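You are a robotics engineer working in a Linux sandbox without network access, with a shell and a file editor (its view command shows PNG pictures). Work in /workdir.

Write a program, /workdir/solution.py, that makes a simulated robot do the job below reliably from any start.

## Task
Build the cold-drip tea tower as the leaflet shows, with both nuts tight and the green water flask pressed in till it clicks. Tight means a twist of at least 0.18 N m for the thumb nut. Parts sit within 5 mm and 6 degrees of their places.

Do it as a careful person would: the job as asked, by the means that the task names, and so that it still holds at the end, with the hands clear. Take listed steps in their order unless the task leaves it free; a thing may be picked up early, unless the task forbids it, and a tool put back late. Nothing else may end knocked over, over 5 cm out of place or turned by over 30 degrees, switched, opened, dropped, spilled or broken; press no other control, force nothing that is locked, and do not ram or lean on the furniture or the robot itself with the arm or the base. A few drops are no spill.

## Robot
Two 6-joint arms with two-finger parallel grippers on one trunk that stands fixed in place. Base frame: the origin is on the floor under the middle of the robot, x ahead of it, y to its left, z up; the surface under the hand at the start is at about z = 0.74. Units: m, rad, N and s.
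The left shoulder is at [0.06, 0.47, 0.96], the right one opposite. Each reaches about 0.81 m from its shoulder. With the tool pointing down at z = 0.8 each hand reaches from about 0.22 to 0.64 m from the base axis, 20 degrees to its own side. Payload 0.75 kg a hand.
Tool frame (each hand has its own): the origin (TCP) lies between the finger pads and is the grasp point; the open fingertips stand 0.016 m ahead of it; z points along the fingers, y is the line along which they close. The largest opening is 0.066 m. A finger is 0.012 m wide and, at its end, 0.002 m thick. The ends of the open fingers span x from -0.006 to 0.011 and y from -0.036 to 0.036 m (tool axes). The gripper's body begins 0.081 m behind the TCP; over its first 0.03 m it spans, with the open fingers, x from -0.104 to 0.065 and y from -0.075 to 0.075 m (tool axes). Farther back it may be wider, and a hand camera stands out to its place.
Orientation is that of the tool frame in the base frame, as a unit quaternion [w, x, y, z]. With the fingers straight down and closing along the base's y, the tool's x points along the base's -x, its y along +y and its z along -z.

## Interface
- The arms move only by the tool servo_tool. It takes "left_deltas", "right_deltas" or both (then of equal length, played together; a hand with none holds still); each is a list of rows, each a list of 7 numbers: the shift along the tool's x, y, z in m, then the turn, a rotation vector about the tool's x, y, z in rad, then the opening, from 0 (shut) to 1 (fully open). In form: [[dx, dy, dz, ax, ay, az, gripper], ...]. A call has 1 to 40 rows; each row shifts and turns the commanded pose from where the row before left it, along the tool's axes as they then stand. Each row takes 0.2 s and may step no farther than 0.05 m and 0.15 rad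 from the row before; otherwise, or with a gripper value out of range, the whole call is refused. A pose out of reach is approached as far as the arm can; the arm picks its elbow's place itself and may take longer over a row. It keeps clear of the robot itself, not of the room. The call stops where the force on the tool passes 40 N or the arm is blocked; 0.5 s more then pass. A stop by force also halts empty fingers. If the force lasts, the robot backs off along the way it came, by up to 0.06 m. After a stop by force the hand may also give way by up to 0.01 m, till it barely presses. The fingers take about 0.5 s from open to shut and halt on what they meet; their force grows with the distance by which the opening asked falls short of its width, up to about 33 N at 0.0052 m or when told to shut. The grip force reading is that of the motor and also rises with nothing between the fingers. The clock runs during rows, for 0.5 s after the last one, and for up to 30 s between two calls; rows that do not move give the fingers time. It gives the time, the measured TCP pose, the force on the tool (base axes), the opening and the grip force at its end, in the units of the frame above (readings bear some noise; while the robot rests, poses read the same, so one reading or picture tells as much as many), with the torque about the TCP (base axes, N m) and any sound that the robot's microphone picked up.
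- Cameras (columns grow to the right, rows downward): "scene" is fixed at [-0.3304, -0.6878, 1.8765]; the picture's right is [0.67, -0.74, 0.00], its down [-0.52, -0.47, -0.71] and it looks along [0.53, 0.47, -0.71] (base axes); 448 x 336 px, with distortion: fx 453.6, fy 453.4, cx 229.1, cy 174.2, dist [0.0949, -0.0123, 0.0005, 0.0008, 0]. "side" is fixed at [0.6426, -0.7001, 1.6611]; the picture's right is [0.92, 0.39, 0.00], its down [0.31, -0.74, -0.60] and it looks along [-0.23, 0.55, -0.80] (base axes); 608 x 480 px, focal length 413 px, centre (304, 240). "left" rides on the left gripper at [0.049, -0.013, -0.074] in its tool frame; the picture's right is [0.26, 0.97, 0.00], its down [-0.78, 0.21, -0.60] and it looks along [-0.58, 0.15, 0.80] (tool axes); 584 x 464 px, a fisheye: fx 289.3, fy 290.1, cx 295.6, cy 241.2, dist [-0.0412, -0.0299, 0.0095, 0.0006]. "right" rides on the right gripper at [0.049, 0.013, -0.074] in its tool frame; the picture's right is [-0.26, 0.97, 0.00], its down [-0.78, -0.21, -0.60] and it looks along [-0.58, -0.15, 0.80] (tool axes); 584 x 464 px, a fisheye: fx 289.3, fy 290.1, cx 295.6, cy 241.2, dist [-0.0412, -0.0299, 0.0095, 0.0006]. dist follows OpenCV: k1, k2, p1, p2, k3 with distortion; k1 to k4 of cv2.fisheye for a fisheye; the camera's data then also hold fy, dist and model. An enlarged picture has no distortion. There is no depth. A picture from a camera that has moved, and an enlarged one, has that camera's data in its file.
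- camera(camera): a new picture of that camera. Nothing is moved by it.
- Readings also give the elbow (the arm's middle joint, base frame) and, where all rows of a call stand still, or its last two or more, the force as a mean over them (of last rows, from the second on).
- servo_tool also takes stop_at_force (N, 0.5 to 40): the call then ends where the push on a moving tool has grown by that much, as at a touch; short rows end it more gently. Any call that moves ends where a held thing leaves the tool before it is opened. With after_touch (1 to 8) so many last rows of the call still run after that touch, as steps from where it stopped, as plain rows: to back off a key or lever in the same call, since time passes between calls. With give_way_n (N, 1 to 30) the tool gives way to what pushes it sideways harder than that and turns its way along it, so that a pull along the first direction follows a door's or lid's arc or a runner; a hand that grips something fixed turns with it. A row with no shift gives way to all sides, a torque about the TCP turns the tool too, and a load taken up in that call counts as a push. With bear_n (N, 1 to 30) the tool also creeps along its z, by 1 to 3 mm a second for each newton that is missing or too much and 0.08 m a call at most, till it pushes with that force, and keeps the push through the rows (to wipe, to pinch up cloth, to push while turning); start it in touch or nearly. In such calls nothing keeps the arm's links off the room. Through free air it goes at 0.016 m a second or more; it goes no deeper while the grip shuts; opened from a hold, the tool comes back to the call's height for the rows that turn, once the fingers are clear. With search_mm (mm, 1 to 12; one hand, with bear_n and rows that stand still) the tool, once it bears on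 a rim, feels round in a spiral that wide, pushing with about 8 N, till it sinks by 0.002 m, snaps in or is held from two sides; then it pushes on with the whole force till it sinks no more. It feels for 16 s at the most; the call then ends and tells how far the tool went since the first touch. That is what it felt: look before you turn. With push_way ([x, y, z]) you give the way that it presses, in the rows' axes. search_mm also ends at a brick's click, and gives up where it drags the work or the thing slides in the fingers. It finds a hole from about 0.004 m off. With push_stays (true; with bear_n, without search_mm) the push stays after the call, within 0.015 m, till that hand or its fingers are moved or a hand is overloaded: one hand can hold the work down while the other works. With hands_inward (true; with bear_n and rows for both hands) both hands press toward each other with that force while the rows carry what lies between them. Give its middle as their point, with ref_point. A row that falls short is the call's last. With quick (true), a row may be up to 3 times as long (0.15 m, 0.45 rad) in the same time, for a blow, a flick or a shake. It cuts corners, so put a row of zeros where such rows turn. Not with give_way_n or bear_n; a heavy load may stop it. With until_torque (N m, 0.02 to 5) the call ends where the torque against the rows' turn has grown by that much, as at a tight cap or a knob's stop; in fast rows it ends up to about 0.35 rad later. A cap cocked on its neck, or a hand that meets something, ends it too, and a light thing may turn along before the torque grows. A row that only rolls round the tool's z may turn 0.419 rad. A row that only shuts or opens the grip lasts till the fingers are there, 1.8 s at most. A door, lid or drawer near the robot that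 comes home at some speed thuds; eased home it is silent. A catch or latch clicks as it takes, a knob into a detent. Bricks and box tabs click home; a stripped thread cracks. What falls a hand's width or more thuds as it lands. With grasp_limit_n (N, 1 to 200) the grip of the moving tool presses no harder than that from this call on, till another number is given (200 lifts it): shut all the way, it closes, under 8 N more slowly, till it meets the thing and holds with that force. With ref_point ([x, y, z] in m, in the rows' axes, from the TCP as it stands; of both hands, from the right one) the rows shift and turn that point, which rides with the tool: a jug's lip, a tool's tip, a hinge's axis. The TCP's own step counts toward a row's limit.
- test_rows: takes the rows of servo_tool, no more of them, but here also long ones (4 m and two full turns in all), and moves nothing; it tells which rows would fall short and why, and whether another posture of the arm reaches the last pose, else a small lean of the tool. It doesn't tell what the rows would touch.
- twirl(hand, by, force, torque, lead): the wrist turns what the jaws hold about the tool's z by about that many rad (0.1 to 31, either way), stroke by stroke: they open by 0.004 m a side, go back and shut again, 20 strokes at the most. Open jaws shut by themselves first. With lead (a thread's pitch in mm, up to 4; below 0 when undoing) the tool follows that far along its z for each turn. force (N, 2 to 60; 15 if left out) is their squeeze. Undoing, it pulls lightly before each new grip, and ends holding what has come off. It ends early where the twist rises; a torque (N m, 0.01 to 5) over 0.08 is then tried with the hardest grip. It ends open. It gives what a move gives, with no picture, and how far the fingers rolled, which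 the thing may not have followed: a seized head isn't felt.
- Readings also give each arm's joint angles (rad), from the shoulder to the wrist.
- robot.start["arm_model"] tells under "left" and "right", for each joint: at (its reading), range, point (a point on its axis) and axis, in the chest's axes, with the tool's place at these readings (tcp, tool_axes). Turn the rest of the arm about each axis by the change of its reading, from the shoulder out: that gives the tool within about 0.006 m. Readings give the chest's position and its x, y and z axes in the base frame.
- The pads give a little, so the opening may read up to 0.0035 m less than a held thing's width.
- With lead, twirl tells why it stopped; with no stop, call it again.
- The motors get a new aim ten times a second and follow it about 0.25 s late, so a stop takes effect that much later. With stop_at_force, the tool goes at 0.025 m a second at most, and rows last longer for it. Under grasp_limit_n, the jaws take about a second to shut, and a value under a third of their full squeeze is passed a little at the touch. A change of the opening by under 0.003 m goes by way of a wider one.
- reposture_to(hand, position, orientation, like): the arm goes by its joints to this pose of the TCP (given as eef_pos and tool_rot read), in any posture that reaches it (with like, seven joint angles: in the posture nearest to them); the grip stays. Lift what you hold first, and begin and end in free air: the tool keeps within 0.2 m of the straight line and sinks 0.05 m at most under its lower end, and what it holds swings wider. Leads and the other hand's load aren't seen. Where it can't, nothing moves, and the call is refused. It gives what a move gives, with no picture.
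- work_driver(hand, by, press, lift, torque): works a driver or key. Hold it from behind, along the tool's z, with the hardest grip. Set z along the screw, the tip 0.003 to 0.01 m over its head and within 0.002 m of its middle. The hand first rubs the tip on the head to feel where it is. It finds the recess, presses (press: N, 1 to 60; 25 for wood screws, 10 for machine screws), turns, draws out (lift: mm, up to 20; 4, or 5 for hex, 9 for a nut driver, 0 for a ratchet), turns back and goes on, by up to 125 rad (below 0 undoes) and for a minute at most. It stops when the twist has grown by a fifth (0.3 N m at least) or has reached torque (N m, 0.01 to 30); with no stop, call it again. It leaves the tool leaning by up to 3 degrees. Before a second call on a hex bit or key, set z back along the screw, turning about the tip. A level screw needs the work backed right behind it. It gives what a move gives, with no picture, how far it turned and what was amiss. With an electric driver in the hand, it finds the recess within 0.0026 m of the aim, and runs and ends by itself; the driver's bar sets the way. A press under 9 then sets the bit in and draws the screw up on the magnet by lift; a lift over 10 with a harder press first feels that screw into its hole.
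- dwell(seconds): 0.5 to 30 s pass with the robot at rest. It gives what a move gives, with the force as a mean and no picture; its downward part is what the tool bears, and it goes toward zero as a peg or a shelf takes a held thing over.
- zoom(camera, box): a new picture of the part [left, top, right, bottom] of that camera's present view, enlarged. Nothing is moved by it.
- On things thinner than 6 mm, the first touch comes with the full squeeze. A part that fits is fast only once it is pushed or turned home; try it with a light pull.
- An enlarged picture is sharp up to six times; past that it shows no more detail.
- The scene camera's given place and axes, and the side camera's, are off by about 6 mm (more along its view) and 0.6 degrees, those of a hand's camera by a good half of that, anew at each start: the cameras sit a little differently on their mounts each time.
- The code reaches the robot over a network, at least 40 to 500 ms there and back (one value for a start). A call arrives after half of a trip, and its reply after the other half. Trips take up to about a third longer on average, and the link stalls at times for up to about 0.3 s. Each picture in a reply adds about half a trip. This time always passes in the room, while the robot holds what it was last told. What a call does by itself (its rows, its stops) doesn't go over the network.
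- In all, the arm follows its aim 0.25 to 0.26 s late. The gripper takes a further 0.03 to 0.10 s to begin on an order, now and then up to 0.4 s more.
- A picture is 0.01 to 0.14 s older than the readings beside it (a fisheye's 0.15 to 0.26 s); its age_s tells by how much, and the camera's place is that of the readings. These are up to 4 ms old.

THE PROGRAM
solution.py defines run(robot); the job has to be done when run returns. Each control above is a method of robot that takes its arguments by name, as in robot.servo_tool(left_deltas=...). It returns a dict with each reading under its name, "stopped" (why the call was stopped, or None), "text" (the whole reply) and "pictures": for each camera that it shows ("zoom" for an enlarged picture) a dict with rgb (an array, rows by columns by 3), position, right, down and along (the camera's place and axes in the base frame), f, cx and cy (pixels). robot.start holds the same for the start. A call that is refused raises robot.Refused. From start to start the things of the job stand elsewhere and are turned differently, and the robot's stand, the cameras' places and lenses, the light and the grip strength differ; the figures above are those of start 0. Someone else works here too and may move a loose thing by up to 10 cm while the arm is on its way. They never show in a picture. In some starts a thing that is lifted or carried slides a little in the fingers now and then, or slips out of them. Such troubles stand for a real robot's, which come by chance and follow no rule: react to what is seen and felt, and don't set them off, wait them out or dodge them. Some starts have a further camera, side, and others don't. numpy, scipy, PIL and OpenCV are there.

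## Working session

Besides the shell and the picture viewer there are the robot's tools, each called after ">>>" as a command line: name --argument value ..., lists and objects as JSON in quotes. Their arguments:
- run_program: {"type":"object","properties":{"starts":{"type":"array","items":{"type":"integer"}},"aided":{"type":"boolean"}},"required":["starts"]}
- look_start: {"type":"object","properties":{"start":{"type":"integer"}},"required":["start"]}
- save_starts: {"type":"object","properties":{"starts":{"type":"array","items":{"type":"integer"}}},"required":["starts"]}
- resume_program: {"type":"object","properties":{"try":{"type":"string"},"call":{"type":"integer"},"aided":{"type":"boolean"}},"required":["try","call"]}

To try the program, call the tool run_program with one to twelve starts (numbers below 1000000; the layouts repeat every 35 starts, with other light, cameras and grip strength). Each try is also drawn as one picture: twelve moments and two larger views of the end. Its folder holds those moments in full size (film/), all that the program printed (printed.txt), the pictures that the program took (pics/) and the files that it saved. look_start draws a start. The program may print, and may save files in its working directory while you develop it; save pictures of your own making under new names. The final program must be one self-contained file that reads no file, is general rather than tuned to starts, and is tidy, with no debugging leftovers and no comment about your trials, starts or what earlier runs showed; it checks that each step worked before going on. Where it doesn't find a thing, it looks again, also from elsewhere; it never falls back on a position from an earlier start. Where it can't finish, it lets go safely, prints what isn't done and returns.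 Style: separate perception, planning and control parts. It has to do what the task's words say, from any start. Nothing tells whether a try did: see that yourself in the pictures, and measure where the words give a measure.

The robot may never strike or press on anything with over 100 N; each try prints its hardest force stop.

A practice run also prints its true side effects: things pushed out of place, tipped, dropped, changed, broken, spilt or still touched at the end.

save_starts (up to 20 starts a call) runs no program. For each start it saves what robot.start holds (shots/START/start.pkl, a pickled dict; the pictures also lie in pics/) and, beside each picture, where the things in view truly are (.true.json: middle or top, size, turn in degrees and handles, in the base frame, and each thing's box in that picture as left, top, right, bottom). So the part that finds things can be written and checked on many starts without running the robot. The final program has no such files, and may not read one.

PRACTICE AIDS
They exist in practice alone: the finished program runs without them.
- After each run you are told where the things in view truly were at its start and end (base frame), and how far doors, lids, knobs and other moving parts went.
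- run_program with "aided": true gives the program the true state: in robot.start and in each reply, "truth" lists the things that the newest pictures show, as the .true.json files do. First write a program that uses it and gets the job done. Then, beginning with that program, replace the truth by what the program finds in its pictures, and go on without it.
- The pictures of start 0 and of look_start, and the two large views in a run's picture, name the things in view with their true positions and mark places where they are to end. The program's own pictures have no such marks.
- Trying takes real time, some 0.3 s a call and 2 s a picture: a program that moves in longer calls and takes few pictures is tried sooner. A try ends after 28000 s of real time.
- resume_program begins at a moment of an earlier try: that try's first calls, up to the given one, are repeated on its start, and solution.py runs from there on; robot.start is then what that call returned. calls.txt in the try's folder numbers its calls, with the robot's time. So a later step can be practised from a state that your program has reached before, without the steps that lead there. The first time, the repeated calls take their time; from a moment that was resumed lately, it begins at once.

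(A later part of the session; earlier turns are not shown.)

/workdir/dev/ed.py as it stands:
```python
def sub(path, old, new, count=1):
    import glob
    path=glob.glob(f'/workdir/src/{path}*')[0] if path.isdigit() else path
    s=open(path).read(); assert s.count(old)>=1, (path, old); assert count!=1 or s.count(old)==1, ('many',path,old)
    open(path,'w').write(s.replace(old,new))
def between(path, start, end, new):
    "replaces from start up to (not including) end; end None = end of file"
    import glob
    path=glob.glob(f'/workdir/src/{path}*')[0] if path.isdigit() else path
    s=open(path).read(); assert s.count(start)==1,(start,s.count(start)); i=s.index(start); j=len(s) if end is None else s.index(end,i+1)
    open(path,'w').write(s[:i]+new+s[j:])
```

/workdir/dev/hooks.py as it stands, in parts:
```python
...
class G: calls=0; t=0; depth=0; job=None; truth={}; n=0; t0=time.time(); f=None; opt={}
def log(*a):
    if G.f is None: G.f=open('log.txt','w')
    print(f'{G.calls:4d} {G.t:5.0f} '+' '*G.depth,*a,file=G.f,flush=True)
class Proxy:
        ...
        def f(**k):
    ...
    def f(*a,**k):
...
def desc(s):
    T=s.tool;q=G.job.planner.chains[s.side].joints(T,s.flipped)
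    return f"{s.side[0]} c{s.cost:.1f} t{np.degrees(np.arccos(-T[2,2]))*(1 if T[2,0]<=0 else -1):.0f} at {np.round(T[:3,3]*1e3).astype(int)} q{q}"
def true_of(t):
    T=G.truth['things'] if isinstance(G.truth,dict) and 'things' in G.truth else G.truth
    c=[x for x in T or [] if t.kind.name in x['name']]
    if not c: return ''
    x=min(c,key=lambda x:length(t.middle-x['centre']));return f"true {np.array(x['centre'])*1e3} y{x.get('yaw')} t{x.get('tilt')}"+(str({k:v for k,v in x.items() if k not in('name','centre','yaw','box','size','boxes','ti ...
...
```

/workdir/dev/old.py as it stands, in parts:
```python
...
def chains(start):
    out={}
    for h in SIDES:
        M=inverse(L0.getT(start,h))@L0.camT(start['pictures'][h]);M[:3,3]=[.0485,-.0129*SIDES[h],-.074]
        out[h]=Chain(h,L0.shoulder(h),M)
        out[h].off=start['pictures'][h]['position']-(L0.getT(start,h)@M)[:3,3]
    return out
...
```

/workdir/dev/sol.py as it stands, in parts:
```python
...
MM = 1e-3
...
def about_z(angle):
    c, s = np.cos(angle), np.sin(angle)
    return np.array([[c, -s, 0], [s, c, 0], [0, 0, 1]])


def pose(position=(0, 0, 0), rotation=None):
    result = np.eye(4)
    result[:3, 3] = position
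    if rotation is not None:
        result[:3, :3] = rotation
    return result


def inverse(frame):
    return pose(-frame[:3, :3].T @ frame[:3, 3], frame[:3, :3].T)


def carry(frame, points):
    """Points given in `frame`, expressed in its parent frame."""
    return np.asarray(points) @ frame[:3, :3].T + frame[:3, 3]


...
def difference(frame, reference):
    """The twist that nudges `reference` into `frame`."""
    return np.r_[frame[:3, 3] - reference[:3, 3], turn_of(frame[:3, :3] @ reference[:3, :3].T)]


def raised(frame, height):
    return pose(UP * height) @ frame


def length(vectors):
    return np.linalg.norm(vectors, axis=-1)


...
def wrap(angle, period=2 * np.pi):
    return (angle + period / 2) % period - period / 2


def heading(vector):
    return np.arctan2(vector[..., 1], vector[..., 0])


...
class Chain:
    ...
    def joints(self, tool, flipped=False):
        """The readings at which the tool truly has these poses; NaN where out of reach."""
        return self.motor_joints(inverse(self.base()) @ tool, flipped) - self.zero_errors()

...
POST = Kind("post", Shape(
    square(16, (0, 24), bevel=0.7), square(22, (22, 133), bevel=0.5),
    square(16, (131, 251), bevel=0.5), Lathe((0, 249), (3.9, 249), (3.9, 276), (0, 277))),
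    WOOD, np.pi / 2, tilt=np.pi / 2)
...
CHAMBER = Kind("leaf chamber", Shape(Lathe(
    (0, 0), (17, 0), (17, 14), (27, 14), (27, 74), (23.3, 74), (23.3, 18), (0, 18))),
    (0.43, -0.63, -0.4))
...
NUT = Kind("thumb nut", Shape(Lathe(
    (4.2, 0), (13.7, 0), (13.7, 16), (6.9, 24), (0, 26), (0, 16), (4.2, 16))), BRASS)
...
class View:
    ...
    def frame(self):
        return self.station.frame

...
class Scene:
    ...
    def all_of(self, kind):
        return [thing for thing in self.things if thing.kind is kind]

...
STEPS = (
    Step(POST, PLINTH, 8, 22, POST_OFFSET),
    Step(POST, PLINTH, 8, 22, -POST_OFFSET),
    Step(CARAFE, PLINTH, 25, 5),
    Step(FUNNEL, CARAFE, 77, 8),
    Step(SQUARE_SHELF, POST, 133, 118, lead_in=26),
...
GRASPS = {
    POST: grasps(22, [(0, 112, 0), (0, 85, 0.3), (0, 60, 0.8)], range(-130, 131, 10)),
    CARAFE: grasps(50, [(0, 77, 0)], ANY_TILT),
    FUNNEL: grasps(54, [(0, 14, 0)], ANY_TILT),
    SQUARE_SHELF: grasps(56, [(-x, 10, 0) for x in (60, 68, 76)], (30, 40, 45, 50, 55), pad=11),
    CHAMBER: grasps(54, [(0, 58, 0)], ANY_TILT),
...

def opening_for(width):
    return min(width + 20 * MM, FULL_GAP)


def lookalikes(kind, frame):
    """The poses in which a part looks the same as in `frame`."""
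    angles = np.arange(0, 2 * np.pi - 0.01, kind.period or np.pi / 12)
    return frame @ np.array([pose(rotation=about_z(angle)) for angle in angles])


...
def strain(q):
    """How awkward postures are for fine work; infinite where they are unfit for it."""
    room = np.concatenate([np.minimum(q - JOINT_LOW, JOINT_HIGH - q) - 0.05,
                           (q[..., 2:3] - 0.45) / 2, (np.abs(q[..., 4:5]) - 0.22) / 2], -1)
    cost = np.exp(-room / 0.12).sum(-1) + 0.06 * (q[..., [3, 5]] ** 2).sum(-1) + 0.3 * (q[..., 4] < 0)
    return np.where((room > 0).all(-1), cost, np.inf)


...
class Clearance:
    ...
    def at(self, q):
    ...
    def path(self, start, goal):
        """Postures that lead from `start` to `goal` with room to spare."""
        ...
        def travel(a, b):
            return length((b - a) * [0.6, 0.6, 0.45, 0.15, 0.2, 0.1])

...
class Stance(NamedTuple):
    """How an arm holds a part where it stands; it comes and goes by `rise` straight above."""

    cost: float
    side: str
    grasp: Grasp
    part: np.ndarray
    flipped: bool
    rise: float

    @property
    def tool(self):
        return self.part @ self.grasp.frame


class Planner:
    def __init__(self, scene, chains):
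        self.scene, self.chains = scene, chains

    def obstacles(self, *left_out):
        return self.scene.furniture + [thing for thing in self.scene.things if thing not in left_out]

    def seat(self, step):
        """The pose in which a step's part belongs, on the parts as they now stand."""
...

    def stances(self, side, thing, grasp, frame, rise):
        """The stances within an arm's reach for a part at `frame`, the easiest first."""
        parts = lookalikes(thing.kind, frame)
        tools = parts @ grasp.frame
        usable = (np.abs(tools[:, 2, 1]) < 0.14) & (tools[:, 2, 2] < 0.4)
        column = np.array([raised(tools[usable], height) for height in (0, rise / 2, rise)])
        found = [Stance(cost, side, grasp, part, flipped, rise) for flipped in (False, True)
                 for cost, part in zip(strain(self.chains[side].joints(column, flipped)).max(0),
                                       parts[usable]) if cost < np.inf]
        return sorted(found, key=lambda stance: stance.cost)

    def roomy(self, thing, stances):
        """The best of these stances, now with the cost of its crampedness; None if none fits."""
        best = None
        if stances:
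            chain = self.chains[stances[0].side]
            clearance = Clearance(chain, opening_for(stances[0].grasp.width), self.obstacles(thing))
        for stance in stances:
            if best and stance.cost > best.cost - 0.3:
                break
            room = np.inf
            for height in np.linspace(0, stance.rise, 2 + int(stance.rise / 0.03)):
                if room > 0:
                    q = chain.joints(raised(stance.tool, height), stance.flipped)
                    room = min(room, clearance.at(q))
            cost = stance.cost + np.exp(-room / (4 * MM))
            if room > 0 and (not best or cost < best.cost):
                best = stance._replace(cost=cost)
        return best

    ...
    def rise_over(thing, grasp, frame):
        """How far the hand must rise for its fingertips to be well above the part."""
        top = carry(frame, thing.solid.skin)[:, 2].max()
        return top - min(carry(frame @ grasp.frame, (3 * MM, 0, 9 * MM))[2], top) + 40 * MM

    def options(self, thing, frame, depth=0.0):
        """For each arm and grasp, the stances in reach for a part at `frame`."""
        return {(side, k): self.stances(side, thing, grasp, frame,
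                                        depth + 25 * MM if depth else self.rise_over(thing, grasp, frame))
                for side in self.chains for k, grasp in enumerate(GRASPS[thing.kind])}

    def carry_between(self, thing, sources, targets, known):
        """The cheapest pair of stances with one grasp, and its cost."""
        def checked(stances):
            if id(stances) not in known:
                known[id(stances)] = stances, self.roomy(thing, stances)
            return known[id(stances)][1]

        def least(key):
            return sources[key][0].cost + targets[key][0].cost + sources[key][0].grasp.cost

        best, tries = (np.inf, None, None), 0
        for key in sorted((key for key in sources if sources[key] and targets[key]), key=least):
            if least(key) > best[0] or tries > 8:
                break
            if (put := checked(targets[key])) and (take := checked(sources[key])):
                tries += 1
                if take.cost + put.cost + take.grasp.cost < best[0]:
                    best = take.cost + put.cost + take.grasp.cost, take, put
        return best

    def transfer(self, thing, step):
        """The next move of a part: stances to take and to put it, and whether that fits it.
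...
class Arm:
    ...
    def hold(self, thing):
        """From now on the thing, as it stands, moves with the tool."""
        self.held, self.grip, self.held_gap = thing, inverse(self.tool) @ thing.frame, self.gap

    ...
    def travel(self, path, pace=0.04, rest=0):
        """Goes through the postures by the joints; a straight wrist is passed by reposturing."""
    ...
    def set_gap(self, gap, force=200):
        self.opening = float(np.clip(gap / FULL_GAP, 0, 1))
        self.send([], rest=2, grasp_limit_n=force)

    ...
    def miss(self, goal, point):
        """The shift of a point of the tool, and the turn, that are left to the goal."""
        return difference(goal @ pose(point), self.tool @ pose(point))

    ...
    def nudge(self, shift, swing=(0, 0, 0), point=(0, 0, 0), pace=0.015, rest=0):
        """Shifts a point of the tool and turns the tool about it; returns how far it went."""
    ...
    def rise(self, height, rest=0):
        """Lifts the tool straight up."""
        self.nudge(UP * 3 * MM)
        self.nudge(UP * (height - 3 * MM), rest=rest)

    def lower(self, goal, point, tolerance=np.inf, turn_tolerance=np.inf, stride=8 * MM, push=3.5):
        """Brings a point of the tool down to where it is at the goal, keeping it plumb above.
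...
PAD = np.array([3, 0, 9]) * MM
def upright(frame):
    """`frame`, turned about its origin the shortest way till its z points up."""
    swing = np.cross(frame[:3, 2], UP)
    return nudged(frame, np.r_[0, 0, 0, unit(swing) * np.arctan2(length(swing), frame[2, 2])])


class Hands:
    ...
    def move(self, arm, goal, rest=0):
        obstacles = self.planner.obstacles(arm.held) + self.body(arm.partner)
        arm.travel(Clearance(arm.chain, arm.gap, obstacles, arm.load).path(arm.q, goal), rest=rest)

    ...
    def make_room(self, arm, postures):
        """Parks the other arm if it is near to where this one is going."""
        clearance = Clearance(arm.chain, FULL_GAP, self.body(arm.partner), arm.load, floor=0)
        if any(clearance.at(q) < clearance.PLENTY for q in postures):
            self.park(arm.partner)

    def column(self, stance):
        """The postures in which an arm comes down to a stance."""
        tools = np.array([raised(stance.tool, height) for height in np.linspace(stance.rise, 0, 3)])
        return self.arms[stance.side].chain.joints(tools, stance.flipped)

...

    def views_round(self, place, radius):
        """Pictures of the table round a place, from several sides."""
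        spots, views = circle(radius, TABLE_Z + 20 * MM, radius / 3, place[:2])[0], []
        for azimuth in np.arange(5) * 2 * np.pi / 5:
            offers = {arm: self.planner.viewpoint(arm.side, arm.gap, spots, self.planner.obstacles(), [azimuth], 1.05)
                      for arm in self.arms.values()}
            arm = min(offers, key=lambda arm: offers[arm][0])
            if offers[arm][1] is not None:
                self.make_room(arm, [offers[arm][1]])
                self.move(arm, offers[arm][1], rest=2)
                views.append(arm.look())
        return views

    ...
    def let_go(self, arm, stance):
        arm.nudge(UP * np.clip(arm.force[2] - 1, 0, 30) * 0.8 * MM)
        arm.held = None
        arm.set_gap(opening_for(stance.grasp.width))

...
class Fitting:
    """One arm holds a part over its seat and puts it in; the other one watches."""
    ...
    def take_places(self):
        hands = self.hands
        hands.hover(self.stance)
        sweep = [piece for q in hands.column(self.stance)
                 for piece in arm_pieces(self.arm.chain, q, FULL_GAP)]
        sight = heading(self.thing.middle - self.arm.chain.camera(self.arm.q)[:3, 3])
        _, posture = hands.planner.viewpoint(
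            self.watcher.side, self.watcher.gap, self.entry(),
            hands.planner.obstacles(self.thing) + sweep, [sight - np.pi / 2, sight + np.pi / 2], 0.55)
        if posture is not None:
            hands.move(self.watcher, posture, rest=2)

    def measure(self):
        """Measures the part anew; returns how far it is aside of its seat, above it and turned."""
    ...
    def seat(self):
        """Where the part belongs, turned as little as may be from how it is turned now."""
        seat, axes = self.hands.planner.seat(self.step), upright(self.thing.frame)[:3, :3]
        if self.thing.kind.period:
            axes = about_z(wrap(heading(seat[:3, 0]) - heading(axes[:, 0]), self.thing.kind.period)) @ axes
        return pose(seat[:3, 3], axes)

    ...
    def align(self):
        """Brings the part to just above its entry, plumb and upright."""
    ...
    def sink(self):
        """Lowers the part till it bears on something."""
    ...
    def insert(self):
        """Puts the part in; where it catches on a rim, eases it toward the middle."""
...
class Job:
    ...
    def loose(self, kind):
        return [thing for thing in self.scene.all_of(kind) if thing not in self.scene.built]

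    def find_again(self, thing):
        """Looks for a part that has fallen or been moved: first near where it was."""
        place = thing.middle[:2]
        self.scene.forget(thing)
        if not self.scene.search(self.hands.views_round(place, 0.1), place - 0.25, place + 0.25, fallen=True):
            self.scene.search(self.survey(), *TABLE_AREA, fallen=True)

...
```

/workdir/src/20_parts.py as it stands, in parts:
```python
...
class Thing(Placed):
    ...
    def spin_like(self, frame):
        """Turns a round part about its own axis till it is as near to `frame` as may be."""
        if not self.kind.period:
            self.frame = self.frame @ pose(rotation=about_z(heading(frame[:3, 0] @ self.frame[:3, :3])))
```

```bash
cd /workdir; cat > /tmp/e1.py <<'EOF'
from ed import *
sub('50','''    """How an arm holds a part where it stands; it comes and goes by `rise` straight above."""''','''    """How an arm holds a part where it stands.

    It comes and goes by `rise` straight above, and can turn the part clockwise by `sweep`.
    """''')
sub('50','''    rise: float

    @property
    def tool(self):
        return self.part @ self.grasp.frame
''','''    rise: float
    sweep: float

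    @property
    def tool(self):
        return self.part @ self.grasp.frame


def passes(part, rise, sweep, spacing):
    """Poses that a part passes as it is raised, and as it is turned."""
    return np.array([raised(part, height) for height in np.linspace(0, rise, 2 + int(rise / spacing))]
                    + [spun(part, -angle) for angle in np.arange(sweep, 0, -10 * spacing)])
''')
between('50','    def stances(self','    def roomy(','''    def stances(self, side, thing, grasp, frame, rise, sweeps):
        """The stances within an arm's reach for a part at `frame`, the easiest first."""
        parts = lookalikes(thing.kind, frame)
        tools = parts @ grasp.frame
        parts, found = parts[(np.abs(tools[:, 2, 1]) < 0.14) & (tools[:, 2, 2] < 0.4)], []
        for sweep, flipped in itertools.product(sweeps, (False, True)):
            postures = self.chains[side].joints(passes(parts, rise, sweep, 0.04) @ grasp.frame, flipped)
            found += [Stance(cost + sweeps[sweep], side, grasp, part, flipped, rise, sweep)
                      for cost, part in zip(strain(postures).max(0), parts) if cost < np.inf]
        return sorted(found, key=lambda stance: stance.cost)

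''')
sub('50','''            for height in np.linspace(0, stance.rise, 2 + int(stance.rise / 0.03)):
                if room > 0:
                    q = chain.joints(raised(stance.tool, height), stance.flipped)
                    room = min(room, clearance.at(q))
''','''            for part in passes(stance.part, stance.rise, stance.sweep, 0.03):
                if room > 0:
                    room = min(room, clearance.at(chain.joints(part @ stance.grasp.frame, stance.flipped)))
''')
between('50','    def options(self','    def carry_between(','''    def options(self, thing, frame, depth=0.0):
        """For each arm and grasp, the stances in reach for a part that is `depth` deep in at `frame`."""
        sweeps = STROKES if depth and thing.kind is NUT else {0.0: 0.0}
        return {(side, k): self.stances(side, thing, grasp, frame,
                                        depth + 25 * MM if depth else self.rise_over(thing, grasp, frame), sweeps)
                for side in self.chains for k, grasp in enumerate(GRASPS[thing.kind])}

''')
sub('50','''

def opening_for''','''
STROKES = {np.pi * 2 / 3: 0.0, np.pi / 2: 0.4, np.pi / 3: 1.4}


def opening_for''')
sub('50','frame @ np.array([pose(rotation=about_z(angle)) for angle in angles])','np.array([spun(frame, angle) for angle in angles])')
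sub('10','''def length(''','''def spun(frame, angle):
    """`frame` turned about its own z."""
    return frame @ pose(rotation=about_z(angle))


def length(''')
sub('20','self.frame @ pose(rotation=about_z(heading(frame[:3, 0] @ self.frame[:3, :3])))','spun(self.frame, heading(frame[:3, 0] @ self.frame[:3, :3]))')
sub('dev/hooks.py','''at {np.round(T''','''{f'sw{np.degrees(s.sweep):.0f} ' if s.sweep else ''}at {np.round(T''')
EOF
./p /tmp/e1.py; cat > solution.py <<'EOF'
import sys; sys.path.insert(0,'/workdir/dev')
import hooks
from hooks import *
def body(job):
    sc=job.scene;st=STEPS[10];th=job.loose(NUT)[0];hands=job.hands
    for t in sc.all_of(CHAMBER): t.frame=raised(t.frame,.0003)
    take,put,final=job.planner.transfer(th,st);assert final
    hands.take(th,take);f=Fitting(hands,st,th,put);arm=f.arm
    f.take_places();f.align();f.sink();f.measure()
    log(json.dumps(G.truth)[:600])
    post=min(sc.all_of(POST),key=lambda p:length(p.middle-th.middle))
    top=pose(f.seat()[:3,3],upright(th.frame)[:3,:3])
    for k in range(5):
        for a in np.linspace(0,put.sweep,int(put.sweep/.17)+1)[1:]:
            goal=spun(top,-a)@inverse(arm.grip);m=arm.miss(goal,f.foot)
            m[2]=np.clip(arm.borne-2,-2,2)*.4*MM
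            arm.nudge(m[:3],m[3:],f.foot,pace=.02)
            log('seg',int(np.degrees(a)),arm.miss(goal,f.foot)*1e3,'F',arm.force,'M',arm.moment*100,true_of(th))
        f.measure();log(true_of(post),true_of(sc.built[0]))
        hands.let_go(arm,put)
        top=pose(th.frame[:3,3],put.part[:3,:3])
        arm.travel(arm.chain.joints(np.array([raised(spun(top,-a),8*MM) for a in np.linspace(put.sweep,0,5)])@put.grasp.frame,put.flipped),rest=2)
        arm.lower(top@put.grasp.frame,PAD,.6*MM,.02)
        th.frame=top
        arm.set_gap(0,10);arm.hold(th);log('regrip',arm.miss(top@put.grasp.frame,PAD)*1e3,true_of(th))
def run(robot): hooks.run(robot,'/workdir/runs/017_start12/ck/583.pkl',body)
EOF
./p -c "import hooks"
```

```text
(no output)
```

>>> resume_program --try "017_start12" --call 583 --aided true

```text
start 12: the program ran to its end; ended at 692 s after 2 calls; force stops 0; side effects: none; picture: runs/018_start12/film.png
truly, at the start (base frame, m): tower post middle [0.441, 0.09, 0.751], turned -92.0 degrees; tower post middle [0.442, 0.152, 0.751], turned -92.0 degrees; square-holed shelf middle [0.441, -0.219, 0.746], turned -8.0 degrees; round-holed shelf middle [0.666, -0.319, 0.746], turned -2.0 degrees; glass carafe middle [0.575, 0.23, 0.782], turned 151.0 degrees; china funnel middle [0.524, 0.36, 0.75], turned -11.0 degrees; leaf chamber middle [0.314, 0.234, 0.777], turned -116.0 degrees; tall sieve middle [0.35, 0.368, 0.769], turned -74.0 degrees; rolled tea ball middle [0.608, -0.119, 0.754], turned 166.0 degrees; drip spreader middle [0.287, -0.245, 0.748], turned -104.0 degrees; brass dripper middle [0.383, -0.429, 0.76], turned 11.0 degrees; walnut lid middle [0.519, -0.446, 0.753], turned 31.0 degrees; thumb nut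 middle [0.38, 0.026, 0.753], turned 85.0 degrees; thumb nut middle [0.305, 0.019, 0.753], turned -164.0 degrees; green water flask middle [0.66, -0.428, 0.784], turned -151.0 degrees; tiny dish middle [0.31, -0.125, 0.746], turned -90.0 degrees
truly, at the end (base frame, m): tower post middle [0.48, -0.118, 0.884], turned 180.0 degrees; tower post middle [0.48, 0.018, 0.884], turned 180.0 degrees; square-holed shelf middle [0.48, -0.05, 0.886], turned 90.0 degrees; round-holed shelf middle [0.48, -0.05, 1.004], turned 89.0 degrees; glass carafe middle [0.48, -0.051, 0.808], turned 119.0 degrees; china funnel middle [0.481, -0.051, 0.852], turned -71.0 degrees; leaf chamber middle [0.481, -0.051, 0.914], turned 2.0 degrees; tall sieve middle [0.482, -0.05, 0.933], turned -162.0 degrees; rolled tea ball middle [0.481, -0.049, 0.922], turned 169.0 degrees; drip spreader middle [0.482, -0.05, 0.964], turned 75.0 degrees; brass dripper middle [0.383, -0.429, 0.76], turned 11.0 degrees; walnut lid middle [0.519, -0.446, 0.753], turned 31.0 degrees; thumb nut middle [0.38, 0.026, 0.753], turned 85.0 degrees; thumb nut middle [0.349, -0.032, 0.753], turned -159.0 degrees; green water flask middle [0.66, -0.428, 0.784], turned -151.0 degrees; tiny dish middle [0.31, -0.125, 0.746], turned -90.0 degrees
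Traceback (most recent call last):
  File "/workdir/dev/hooks.py", line 107, in run
    try: body(job) if body else job.run()
         ~~~~^^^^^
  File "solution.py", line 8, in body
    hands.take(th,take);f=Fitting(hands,st,th,put);arm=f.arm
    ~~~~~~~~~~^^^^^^^^^
  File "/workdir/dev/sol.py", line 1922, in take
    raise Setback(f"the {thing.kind.name} is no longer where it was")
sol.Setback: the thumb nut is no longer where it was
```

```bash
cd /workdir; ./lg 018 | grep -vE "nudge|travel|repos"
```

```text
 583 0 plan r c0.8 t30 at [308 22 762] q[0.9 0.9 1.3 0.6 0.9 -1.7] > r c0.5 t30 sw120 at [482 -114 1041] q[0.5 0.5 1 0.4 1.4 -1.1] True
 585 692 confirm nut False [0.42, 94.0] [0 0 0 0 0 0] [306 24.1 753]
 585 692 Traceback (most recent call last):
 File "/workdir/dev/hooks.py", line 107, in run
 try: body(job) if body else job.run()
 ~~~~^^^^^
 File "solution.py", line 8, in body
 hands.take(th,take);f=Fitting(hands,st,th,put);arm=f.arm
 ~~~~~~~~~~^^^^^^^^^
 File "/workdir/dev/sol.py", line 1922, in take
 raise Setback(f"the {thing.kind.name} is no longer where it was")
sol.Setback: the thumb nut is no longer where it was

 585 692 CHECKPOINT END real 329 cpu 2
```

```bash
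cd /workdir; python - <<'EOF'
s=open('solution.py').read()
s=s.replace("th=job.loose(NUT)[0];hands","job.find_again(job.loose(NUT)[0]);th=job.loose(NUT)[1];hands").replace("    for t in sc.all_of(CHAMBER): t.frame=raised(t.frame,.0003)\n","").replace('017_start12/ck/583','018_start12/ck/585')
open('solution.py','w').write(s)
EOF
./p -c "import hooks"
```

```text
(no output)
```

>>> resume_program --try "018_start12" --call 585 --aided true

```text
start 12: the program ran to its end; ended at 797 s after 57 calls; force stops 0; side effects: tower nut is still touched; picture: runs/019_start12/film.png
truly, at the start (base frame, m): tower post middle [0.441, 0.09, 0.751], turned -92.0 degrees; tower post middle [0.442, 0.152, 0.751], turned -92.0 degrees; square-holed shelf middle [0.441, -0.219, 0.746], turned -8.0 degrees; round-holed shelf middle [0.666, -0.319, 0.746], turned -2.0 degrees; glass carafe middle [0.575, 0.23, 0.782], turned 151.0 degrees; china funnel middle [0.524, 0.36, 0.75], turned -11.0 degrees; leaf chamber middle [0.314, 0.234, 0.777], turned -116.0 degrees; tall sieve middle [0.35, 0.368, 0.769], turned -74.0 degrees; rolled tea ball middle [0.608, -0.119, 0.754], turned 166.0 degrees; drip spreader middle [0.287, -0.245, 0.748], turned -104.0 degrees; brass dripper middle [0.383, -0.429, 0.76], turned 11.0 degrees; walnut lid middle [0.519, -0.446, 0.753], turned 31.0 degrees; thumb nut middle [0.38, 0.026, 0.753], turned 85.0 degrees; thumb nut middle [0.305, 0.019, 0.753], turned -164.0 degrees; green water flask middle [0.66, -0.428, 0.784], turned -151.0 degrees; tiny dish middle [0.31, -0.125, 0.746], turned -90.0 degrees
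truly, at the end (base frame, m): tower post middle [0.48, -0.12, 0.885], turned 179.0 degrees; tower post middle [0.48, 0.016, 0.885], turned 180.0 degrees; square-holed shelf middle [0.481, -0.052, 0.886], turned 90.0 degrees; round-holed shelf middle [0.481, -0.054, 1.004], turned 90.0 degrees; glass carafe middle [0.48, -0.051, 0.808], turned 119.0 degrees; china funnel middle [0.481, -0.051, 0.852], turned -71.0 degrees; leaf chamber middle [0.481, -0.052, 0.915], turned 2.0 degrees; tall sieve middle [0.482, -0.052, 0.933], turned -162.0 degrees; drip spreader middle [0.482, -0.052, 0.965], turned 75.0 degrees; brass dripper middle [0.383, -0.429, 0.76], turned 11.0 degrees; walnut lid middle [0.519, -0.446, 0.753], turned 31.0 degrees; thumb nut middle [0.38, 0.026, 0.753], turned 85.0 degrees; thumb nut middle [0.481, -0.122, 1.03], turned -149.0 degrees; green water flask middle [0.66, -0.428, 0.784], turned -151.0 degrees; marble plinth middle [0.48, -0.05, 0.755], turned -90.0 degrees; tiny dish middle [0.31, -0.125, 0.746], turned -90.0 degrees
^^^^^^
  File "/workdir/dev/sol.py", line 1814, in nudge
    self.send([nudged(self.command @ pose(point), order) @ inverse(pose(point))], pace, rest)
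    ~~~~~~~~~^^^^^^^^^^^^^^^^^^^^^^^^^^^^^^^^^^^^^^^^^^^^^^^^^^^^^^^^^^^^^^^^^^^^^^^^^^^^^^^^
  File "/workdir/dev/sol.py", line 1735, in send
    self._check(self.robot.servo_tool(**{f"{self.side}_deltas": rows[first:first + 40]}, **options))
    ~~~~~~~~~~~^^^^^^^^^^^^^^^^^^^^^^^^^^^^^^^^^^^^^^^^^^^^^^^^^^^^^^^^^^^^^^^^^^^^^^^^^^^^^^^^^^^^^
  File "/workdir/dev/sol.py", line 1681, in _check
    raise Setback(trouble)
sol.Setback: out of reach
```

```bash
cd /workdir; ./lg 019 | grep -vE "nudge|travel|repos"
```

```text
 599 744 search [('nut', array([352.8, -29.5, 753]), 0)]
 599 744 plan r c0.8 t30 at [350 -29 762] q[1.2 0.8 1.5 -0.8 0.8 1.7] > r c0.5 t30 sw120 at [482 -114 1041] q[0.5 0.5 1 0.4 1.4 -1.1] True
 602 754 confirm nut True [0.88, 96.0] [0.3 1 -0 -0 -0 -0] [353 -28.5 753]
 604 756 lower r miss [0.4 -1.2 0.2 11.4 -13.4 -2.4] F [-1.1 -4.7 1.3]
 607 759 lower r miss [0.4 0.5 0.5 8.4 -9.9 0.8] F [-1.3 -4.2 2.7]
 608 761 gap r (0, 200) 27.0
 616 775 measure nut [0.85, 166.0] change [0.2 -0.3 0.4 -14.3 -20.6 -0.2] off seat [1.7 -1.2 24.3 -15.7 -6 0] true [482 -120 1056] y-67.0 t0
 619 779 lower r miss [-0.1 0.6 0.5 1.5 -8.5 2.3] F [5.7 2.9 1]
 623 780 measure nut [0.85, 180.0] change [-0.1 -0.5 -0.1 4 3.9 0] off seat [-0.5 -0.8 7.3 2.8 12.2 0] true [479 -119 1039] y-67.0 t1
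 625 782 lower r miss [0.3 -0.2 0.3 -2.4 -11.1 6.9] F [6 3.4 1.2]
 629 786 lower r miss [1.2 -0.5 -6.9 -14.5 0.6 4.6] F [4.6 1.8 5.2]
 633 786 measure nut [0.84, 187.0] change [0.3 -0.7 -0.3 -18.4 -17.7 -0.2] off seat [-0.7 1 -1.4 -4.3 -18.8 -0] true [478 -118 1031] y-67.0 t0
 633 786 [{"name": "tower post", "centre": [0.479, -0.118, 0.885], "size": [0.022, 0.022, 0.277], "yaw": -180.0, "tilt": 0, "foot_top_z": [0.746, 1.023]}, {"name": "tower post", "centre": [0.48, 0.018
 634 788 seg 10 [-1.6 -0.6 1.6 6.5 10.3 -7.5] F [5.1 2.8 4.1] M [8 -13 8] true [480 -118 1030] y-76.0 t0
 635 789 seg 20 [-0.2 0.3 1.4 11.3 9.4 -2.4] F [4.4 2.4 3.3] M [1 -19 10] true [478 -119 1030] y-86.0 t0
 636 790 seg 29 [0.2 0.2 1.7 9.7 4.5 -0.3] F [5.4 1.7 3.6] M [-13 -27 3] true [478 -119 1030] y-96.0 t0
 637 791 seg 40 [0.5 -0 1.7 4.2 2.2 -0] F [5.4 2.3 2.9] M [-16 -12 2] true [478 -119 1030] y-106.0 t0
 638 792 seg 50 [0.3 0.9 1.6 6.7 -2 10.4] F [4.8 0.1 3.8] M [22 15 23] true [478 -119 1030] y-117.0 t0
 639 794 seg 59 [-1.8 4.3 1.6 4.1 5.4 12.5] F [0.1 -7.5 0.2] M [101 6 66] true [481 -123 1030] y-126.0 t1
 640 794 seg 70 [-2.7 5.6 1.5 12.7 0.4 5.9] F [-4.7 -18.8 1.4] M [160 -1 103] true [482 -124 1030] y-135.0 t1
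 641 796 seg 80 [-2.7 4.9 1.5 14.5 1 3.4] F [-9.3 -23.4 -1.7] M [168 -36 130] true [482 -123 1030] y-145.0 t1
 642 796 TEXT servo_tool None ['right hand out of reach, approached as far as the arm can: row 2 (row 2: the arm would meet the other arm; short by 0.003 m and 0.087 rad)']
 642 796 Traceback (most recent call last):
 File "/workdir/dev/hooks.py", line 107, in run
 try: body(job) if body else job.run()
 ~~~~^^^^^
 File "solution.py", line 16, in body
 ~~~~~~~~~^^^^^^^^^^^^^^^^^^^^^^^^^^^^^
 File "/workdir/dev/hooks.py", line 34, in f
 try: r=old(*a,**k)
 ~~~^^^^^^^^
 ~~~~~~~~~^^^^^^^^^^^^^^^^^^^^^^^^^^^^^^^^^^^^^^^^^^^^^^^^^^^^^^^^^^^^^^^^^^^^^^^^^^^^^^^^
 File "/workdir/dev/sol.py", line 1735, in send
 self._check(self.robot.servo_tool(**{f"{self.side}_deltas": rows[first:first + 40]}, **options))
 ~~~~~~~~~~~^^^^^^^^^^^^^^^^^^^^^^^^^^^^^^^^^^^^^^^^^^^^^^^^^^^^^^^^^^^^^^^^^^^^^^^^^^^^^^^^^^^^^
 File "/workdir/dev/sol.py", line 1681, in _check
 raise Setback(trouble)
sol.Setback: out of reach

 642 796 CHECKPOINT END real 115 cpu 9
```

```bash
cd /workdir; cat > /tmp/e1.py <<'EOF'
from ed import *
between('65','    def column(self','    def views_round(','''    def postures(self, stance):
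        """The postures that an arm passes as it works in a stance."""
        parts = passes(stance.part, stance.rise, stance.sweep, 0.05)
        return self.arms[stance.side].chain.joints(parts @ stance.grasp.frame, stance.flipped)

    def hover(self, stance):
        """Brings an arm above a stance."""
        arm = self.arms[stance.side]
        self.make_room(arm, self.postures(stance))
        self.move(arm, arm.chain.joints(raised(stance.tool, stance.rise), stance.flipped), rest=2)
        return arm

''')
sub('70','hands.column(','hands.postures(')
EOF
./p /tmp/e1.py; ./p -c "import hooks"
```

```text
(no output)
```

>>> resume_program --try "018_start12" --call 585 --aided true

```text
start 12: the program ran to its end; ended at 917 s after 153 calls; force stops 0; side effects: tower nut is still touched; picture: runs/020_start12/film.png
truly, at the start (base frame, m): tower post middle [0.441, 0.09, 0.751], turned -92.0 degrees; tower post middle [0.442, 0.152, 0.751], turned -92.0 degrees; square-holed shelf middle [0.441, -0.219, 0.746], turned -8.0 degrees; round-holed shelf middle [0.666, -0.319, 0.746], turned -2.0 degrees; glass carafe middle [0.575, 0.23, 0.782], turned 151.0 degrees; china funnel middle [0.524, 0.36, 0.75], turned -11.0 degrees; leaf chamber middle [0.314, 0.234, 0.777], turned -116.0 degrees; tall sieve middle [0.35, 0.368, 0.769], turned -74.0 degrees; rolled tea ball middle [0.608, -0.119, 0.754], turned 166.0 degrees; drip spreader middle [0.287, -0.245, 0.748], turned -104.0 degrees; brass dripper middle [0.383, -0.429, 0.76], turned 11.0 degrees; walnut lid middle [0.519, -0.446, 0.753], turned 31.0 degrees; thumb nut middle [0.38, 0.026, 0.753], turned 85.0 degrees; thumb nut middle [0.305, 0.019, 0.753], turned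 -164.0 degrees; green water flask middle [0.66, -0.428, 0.784], turned -151.0 degrees; tiny dish middle [0.31, -0.125, 0.746], turned -90.0 degrees
truly, at the end (base frame, m): tower post middle [0.482, -0.118, 0.885], turned 179.0 degrees; tower post middle [0.48, 0.018, 0.885], turned -179.0 degrees; square-holed shelf middle [0.481, -0.05, 0.886], turned 91.0 degrees; round-holed shelf middle [0.482, -0.05, 1.004], turned 91.0 degrees; glass carafe middle [0.48, -0.051, 0.808], turned 119.0 degrees; china funnel middle [0.481, -0.051, 0.852], turned -71.0 degrees; leaf chamber middle [0.483, -0.05, 0.915], turned 3.0 degrees; tall sieve middle [0.484, -0.05, 0.933], turned -161.0 degrees; drip spreader middle [0.485, -0.05, 0.965], turned 76.0 degrees; brass dripper middle [0.383, -0.429, 0.76], turned 11.0 degrees; walnut lid middle [0.519, -0.446, 0.753], turned 31.0 degrees; thumb nut middle [0.38, 0.026, 0.753], turned 85.0 degrees; thumb nut middle [0.485, -0.118, 1.029], turned 78.0 degrees; green water flask middle [0.66, -0.428, 0.784], turned -151.0 degrees; tiny dish middle [0.31, -0.125, 0.746], turned -90.0 degrees; marble plinth middle [0.48, -0.05, 0.755], turned -90.0 degrees
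```

```bash
cd /workdir; ./lg 020 630 | grep -vE "nudge|travel|repos|seg (20|40|59|80|100) "
```

```text
 632 790 measure nut [0.82, 162.0] change [-0.5 -0.6 -0.2 -10.8 -18.4 -0] off seat [0.5 0.2 -1.2 -8 -11.9 0] true [480 -118 1030] y-67.0 t0
 632 790 [{"name": "tower post", "centre": [0.48, -0.118, 0.885], "size": [0.022, 0.022, 0.277], "yaw": -180.0, "tilt": 0, "foot_top_z": [0.746, 1.023]}, {"name": "tower post", "centre": [0.48, 0.018,
 633 792 seg 10 [-0.8 1 1.6 7.3 11.7 -7.3] F [6.4 4.1 0.8] M [-6 -19 6] true [480 -119 1030] y-76.0 t0
 635 794 seg 29 [0.1 -0.1 1.5 7.7 7.8 -1.7] F [6.4 2.7 1.4] M [-14 -24 9] true [480 -118 1030] y-96.0 t0
 637 796 seg 50 [0.8 -0.2 1.6 8 4.9 -0.1] F [5.5 3 3] M [-26 -13 3] true [479 -118 1030] y-116.0 t0
 639 798 seg 70 [0.9 -0 1.4 7 -0.5 1] F [-2.2 -5.5 -0.8] M [-17 -26 7] true [479 -118 1030] y-136.0 t0
 641 800 seg 90 [-0.1 -0.3 1.7 0.3 3.4 1.4] F [-3.7 -5.5 -1.4] M [-27 -13 5] true [480 -117 1030] y-155.0 t0
 643 802 seg 110 [0.6 -1 1.7 0.3 -3.8 2] F [-4 -6.4 -2] M [-24 0 6] true [480 -117 1030] y-175.0 t0
 644 803 seg 119 [-0.3 -1.1 1.7 2.1 0.3 -8.5] F [-4.7 -7.5 -3.2] M [-37 15 9] true [480 -117 1030] y176.0 t0
 648 804 measure nut [0.85, 183.0] change [1.2 -1 0.5 -23.2 -35.2 0.1] off seat [1.3 -0.5 -1.2 -24.5 -35.7 0] true [480 -117 1030] y176.0 t0
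 648 804 true [480 -117 885] y178.0 t0 true [480 -50 755] y-90.0 t0
 650 807 gap r (0.0475,) 47.4
 652 813 lower r miss [0.6 -0 -0.2 5.7 -3.7 4.7] F [2.4 1.1 1.3]
 653 816 gap r (0, 10) 27.5
 653 816 regrip [1.1 -0.2 0.6 6.2 -5.8 4.5] true [481 -118 1030] y176.0 t0
 654 817 seg 10 [-0.3 -0.4 -0 2.6 2.3 -7.9] F [4.7 2.7 2.3] M [1 21 6] true [481 -117 1030] y166.0 t0
 656 819 seg 29 [0.7 -0.3 0.1 13.2 5.2 -1.6] F [3.8 1.8 1.5] M [-2 20 7] true [480 -117 1030] y146.0 t0
 658 821 seg 50 [0.6 0 0 8.6 2.7 -0.4] F [3.8 2.3 1.8] M [-8 4 2] true [480 -117 1030] y126.0 t0
 660 823 seg 70 [-2 -1.3 0.1 1.1 7.6 -1.4] F [-3.3 -4.8 -0.3] M [2 0 6] true [483 -116 1030] y106.0 t1
 662 825 seg 90 [-0.9 -1.2 0.1 3.4 2.7 -2] F [-4.2 -4.6 -1.2] M [8 -9 4] true [482 -116 1030] y86.0 t1
 664 826 seg 110 [-1.1 -0.6 0.2 -1.7 3.5 -3.7] F [-4.4 -5.8 -0.7] M [-2 4 5] true [483 -116 1030] y67.0 t1
 665 828 seg 119 [-0.3 -0.8 0.3 0.8 2.4 -1.3] F [-4.9 -6.3 -2.8] M [-2 -4 8] true [482 -116 1030] y56.0 t1
 669 828 measure nut [0.85, 177.0] change [1.3 -0.6 0.2 -32.7 -28.5 0.1] off seat [1.7 -0.5 -1.6 -34.4 -29.2 -0] true [483 -116 1030] y56.0 t1
 669 828 true [481 -117 885] y179.0 t1 true [480 -50 755] y-90.0 t0
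 671 832 gap r (0.0475,) 47.7
 673 838 lower r miss [-0.2 -0.1 -0.9 2.3 -2.4 -4.8] F [1.4 1.5 1.5]
 674 841 gap r (0, 10) 26.4
 674 841 regrip [-0.8 0.6 0.9 1.4 -3.8 -3.3] true [484 -118 1030] y57.0 t1
 675 842 seg 10 [1.1 -0.9 0.3 4.4 1.5 -4.7] F [4.9 2.8 2.9] M [-2 18 8] true [483 -117 1030] y47.0 t1
 677 844 seg 29 [-0.2 -0.7 0.3 5.7 2.7 -3.9] F [4.8 2.5 2.4] M [-5 15 3] true [484 -117 1030] y26.0 t1
 679 846 seg 50 [1.7 -0.9 0.4 11.5 9 -2.2] F [3 3.1 1] M [2 6 4] true [481 -117 1030] y6.0 t0
 681 848 seg 70 [-0.7 -0.7 0.3 4.6 1.6 -0.6] F [-4.6 -3.9 0.1] M [11 -6 5] true [483 -117 1030] y-15.0 t1
 683 850 seg 90 [-0.3 -0 0.3 1 1.6 -3.3] F [-4 -4 -0.8] M [-2 -2 10] true [483 -118 1029] y-35.0 t1
 685 851 seg 110 [-1.1 -0.4 0.2 3 0.1 4.4] F [-4.8 -4.6 -2.7] M [-4 1 8] true [483 -117 1029] y-55.0 t1
 686 852 seg 119 [-0.1 0.1 0.3 4.1 3.8 -3.6] F [-5.1 -6.1 -2.3] M [0 -5 8] true [482 -118 1029] y-65.0 t0
 690 853 measure nut [0.85, 171.0] change [0.2 -1.4 0.3 -30.5 -27.3 -0] off seat [1.1 -0.8 -1.8 -34.6 -31.1 0] true [482 -118 1029] y-65.0 t0
 690 853 true [481 -118 885] y179.0 t0 true [480 -50 755] y-90.0 t0
 692 856 gap r (0.0475,) 47.7
 694 862 lower r miss [0.3 -0.1 -0 1.4 1.1 -3.6] F [0.8 0.4 1.6]
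 695 865 gap r (0, 10) 27.6
 695 865 regrip [0.5 0.6 3.1 1.6 -4.3 -1.6] true [483 -118 1029] y-65.0 t1
 696 866 seg 10 [-0.2 -1.1 -0.1 2.6 0.7 -5.2] F [5.3 3.3 1.9] M [-1 20 8] true [483 -117 1029] y-74.0 t1
 698 868 seg 29 [1.3 -0.6 0 12.1 3.6 0.5] F [3.3 2.6 2.3] M [-4 21 5] true [481 -117 1029] y-94.0 t0
 700 870 seg 50 [1.1 -0.9 0.3 9.2 8 1.4] F [4.4 3 2.3] M [0 17 1] true [481 -117 1029] y-114.0 t0
 702 872 seg 70 [0.8 -0.2 0.2 6.3 0.2 -0.1] F [-4.4 -3.4 0.8] M [7 -2 10] true [482 -117 1029] y-133.0 t0
 704 874 seg 90 [-1 -0.2 0.2 2.6 -1.1 -0.5] F [-3.4 -3.8 -2.1] M [10 -8 11] true [484 -117 1029] y-152.0 t1
 706 876 seg 110 [-0.7 -0.1 0.2 4.3 4.6 7.4] F [-4.7 -5.3 -4] M [1 -4 3] true [484 -117 1029] y-170.0 t1
 707 878 seg 119 [-1 -0.8 -0.1 6.2 5.6 -5.2] F [-4.9 -6.4 -2.5] M [2 3 13] true [484 -117 1029] y-175.0 t1
 711 878 measure nut [0.85, 157.0] change [1 -0.6 -0.6 -22.9 -18.3 -0.3] off seat [1.7 -0.6 -2.4 -28.8 -24 -0] true [484 -117 1029] y-175.0 t1
 711 878 true [482 -117 885] y179.0 t1 true [480 -50 755] y-90.0 t0
 713 882 gap r (0.0475,) 47.6
 716 889 lower r miss [-0.1 -0 -0.7 -1.2 -0.5 3.7] F [1.5 0.2 1.9]
 717 891 gap r (0, 10) 27.7
 717 891 regrip [0.2 -0.7 2.1 -1.5 -1.3 2.4] true [485 -118 1029] y-174.0 t1
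 718 892 seg 10 [-0.1 0.1 0.9 5.3 -3.8 0.7] F [4 3.4 2.5] M [-3 15 4] true [485 -118 1029] y179.0 t1
 720 895 seg 29 [0.3 -0.7 1.3 9.6 3.3 -2.1] F [3.2 3.2 2.4] M [-1 28 8] true [484 -118 1029] y168.0 t1
 722 897 seg 50 [1 -0.7 1.2 8.8 2.7 -0.8] F [1.2 1.3 -2.1] M [14 8 3] true [483 -118 1029] y148.0 t1
 724 899 seg 70 [-1.8 -1.5 1 3.7 2.8 2.3] F [-4.4 -3.3 -1.1] M [11 4 2] true [486 -117 1029] y128.0 t1
 726 901 seg 90 [-0.3 -0.3 1.1 4.7 1.6 -0.4] F [-3.1 -3.9 -0.7] M [2 -3 6] true [484 -117 1029] y108.0 t1
 728 903 seg 110 [-0.6 -0.7 1.3 5.3 4.3 -2.4] F [-4.7 -5.5 -0.5] M [-2 7 11] true [484 -116 1029] y88.0 t1
 729 904 seg 119 [-0.1 -0.3 1.3 -1.4 2.9 4.6] F [-4.4 -6.9 -2.3] M [2 -6 3] true [484 -117 1029] y78.0 t1
 733 905 measure nut [0.86, 167.0] change [-0 -0.4 0.9 -36.1 -17.5 -0.2] off seat [1.4 -0.7 -2.8 -34.7 -20 0] true [484 -116 1029] y78.0 t1
 733 905 true [482 -117 885] y179.0 t1 true [480 -50 755] y-90.0 t0
 735 909 gap r (0.0475,) 47.4
 737 914 lower r miss [0 0.5 -0.5 3.6 -3.1 -5] F [3.5 1.9 1.7]
 738 917 gap r (0, 10) 27.6
 738 917 regrip [-0.3 0.2 0.9 0 -6.8 -0.6] true [485 -118 1029] y78.0 t1
 738 917 CHECKPOINT END real 362 cpu 17
```

```bash
cd /workdir; cat > solution.py <<'EOF'
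import sys; sys.path.insert(0,'/workdir/dev')
import hooks
from hooks import *
def body(job):
    sc=job.scene;st=STEPS[10];hands=job.hands;arm=hands.arms['right'];th=arm.held
    g=min(GRASPS[NUT],key=lambda g:length(difference(th.frame@g.frame,arm.tool)))
    put=Stance(0,'right',g,th.frame,False,.028,2*np.pi/3)
    f=Fitting(hands,st,th,put)
    pl=sc.built[0].frame;ax=min([carry(pl,(s*.068,0,0)) for s in (1,-1)],key=lambda p:length(p-th.middle))
    top=pose([*ax[:2],th.frame[2,3]],th.frame[:3,:3]);log('axis',(top-th.frame)[:3,3]*1e3)
    forces=[10,10,15,15,22,22,200,200];force=10;seated=False
    def yaw(): return [x for x in G.truth if 'nut' in x['name'] and x['centre'][2]>1][0]['yaw']
    f.measure()
    for k in range(30):
        rec=[];y0=yaw()
        for a in np.linspace(0,put.sweep,9)[1:]:
            goal=spun(top,-a)@inverse(arm.grip);m=arm.miss(goal,f.foot)
            m[2]=np.clip(arm.borne-1,-2,2)*.4*MM
            arm.nudge(m[:3],m[3:],f.foot,pace=.028)
            rec.append([length(arm.miss(goal,f.foot)[:2])*1e3,arm.moment[2]*100,wrap(y0-yaw(),360),arm.gap*1e3]);y0=yaw()
            if arm.moment[2]>1.2: break
        rec=np.array(rec).T;log('stroke',force,G.last['right_grasp_force'],'miss',rec[0].max().round(1),'M',rec[1],'turn',rec[2],'gap',rec[3].min().round(1),rec[3].max().round(1),true_of(th),true_of(sc.built[0])[-12:])
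        seated=seated or rec[2].sum()<60
        if seated and not forces: break
        if seated: force=forces.pop(0)
        else: top=raised(top,-1.25*MM/3)
        hands.let_go(arm,put)
        arm.travel(arm.chain.joints(np.array([raised(spun(top,-a),8*MM) for a in np.linspace(put.sweep,0,5)])@put.grasp.frame,put.flipped),rest=2)
        if k%3==0: f.measure()
        arm.lower(top@put.grasp.frame,PAD,.6*MM,.02)
        th.frame=top
        arm.set_gap(0,force);arm.hold(th)
    hands.let_go(arm,put);arm.rise(.03);f.measure()
def run(robot): hooks.run(robot,'/workdir/runs/020_start12/ck/738.pkl',body)
EOF
./p -c "import hooks"
```

```text
(no output)
```

>>> resume_program --try "020_start12" --call 738 --aided true

```text
start 12: the program ran to its end; ended at 1210 s after 222 calls; force stops 0; side effects: tower nut is still touched; tower upper is still touched; picture: runs/021_start12/film.png
truly, at the start (base frame, m): tower post middle [0.441, 0.09, 0.751], turned -92.0 degrees; tower post middle [0.442, 0.152, 0.751], turned -92.0 degrees; square-holed shelf middle [0.441, -0.219, 0.746], turned -8.0 degrees; round-holed shelf middle [0.666, -0.319, 0.746], turned -2.0 degrees; glass carafe middle [0.575, 0.23, 0.782], turned 151.0 degrees; china funnel middle [0.524, 0.36, 0.75], turned -11.0 degrees; leaf chamber middle [0.314, 0.234, 0.777], turned -116.0 degrees; tall sieve middle [0.35, 0.368, 0.769], turned -74.0 degrees; rolled tea ball middle [0.608, -0.119, 0.754], turned 166.0 degrees; drip spreader middle [0.287, -0.245, 0.748], turned -104.0 degrees; brass dripper middle [0.383, -0.429, 0.76], turned 11.0 degrees; walnut lid middle [0.519, -0.446, 0.753], turned 31.0 degrees; thumb nut middle [0.38, 0.026, 0.753], turned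 85.0 degrees; thumb nut middle [0.305, 0.019, 0.753], turned -164.0 degrees; green water flask middle [0.66, -0.428, 0.784], turned -151.0 degrees; tiny dish middle [0.31, -0.125, 0.746], turned -90.0 degrees
truly, at the end (base frame, m): tower post middle [0.486, -0.121, 0.885], turned 180.0 degrees; tower post middle [0.484, 0.015, 0.885], turned 180.0 degrees; square-holed shelf middle [0.485, -0.053, 0.887], turned 91.0 degrees; round-holed shelf middle [0.489, -0.057, 1.006], turned 91.0 degrees; glass carafe middle [0.48, -0.051, 0.808], turned 119.0 degrees; china funnel middle [0.481, -0.051, 0.852], turned -71.0 degrees; leaf chamber middle [0.487, -0.054, 0.915], turned 3.0 degrees; tall sieve middle [0.488, -0.053, 0.934], turned -161.0 degrees; drip spreader middle [0.49, -0.052, 0.965], turned 76.0 degrees; brass dripper middle [0.383, -0.429, 0.76], turned 11.0 degrees; walnut lid middle [0.519, -0.446, 0.753], turned 31.0 degrees; thumb nut middle [0.38, 0.026, 0.753], turned 85.0 degrees; thumb nut middle [0.492, -0.125, 1.023], turned -77.0 degrees; green water flask middle [0.66, -0.428, 0.784], turned -151.0 degrees; tiny dish middle [0.31, -0.125, 0.746], turned -90.0 degrees; marble plinth middle [0.48, -0.05, 0.755], turned -90.0 degrees
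sol.py", line 1814, in nudge
    self.send([nudged(self.command @ pose(point), order) @ inverse(pose(point))], pace, rest)
    ~~~~~~~~~^^^^^^^^^^^^^^^^^^^^^^^^^^^^^^^^^^^^^^^^^^^^^^^^^^^^^^^^^^^^^^^^^^^^^^^^^^^^^^^^
  File "/workdir/dev/sol.py", line 1735, in send
    self._check(self.robot.servo_tool(**{f"{self.side}_deltas": rows[first:first + 40]}, **options))
    ~~~~~~~~~~~^^^^^^^^^^^^^^^^^^^^^^^^^^^^^^^^^^^^^^^^^^^^^^^^^^^^^^^^^^^^^^^^^^^^^^^^^^^^^^^^^^^^^
  File "/workdir/dev/sol.py", line 1681, in _check
    raise Setback(trouble)
sol.Setback: the thumb nut slipped out of the fingers
```

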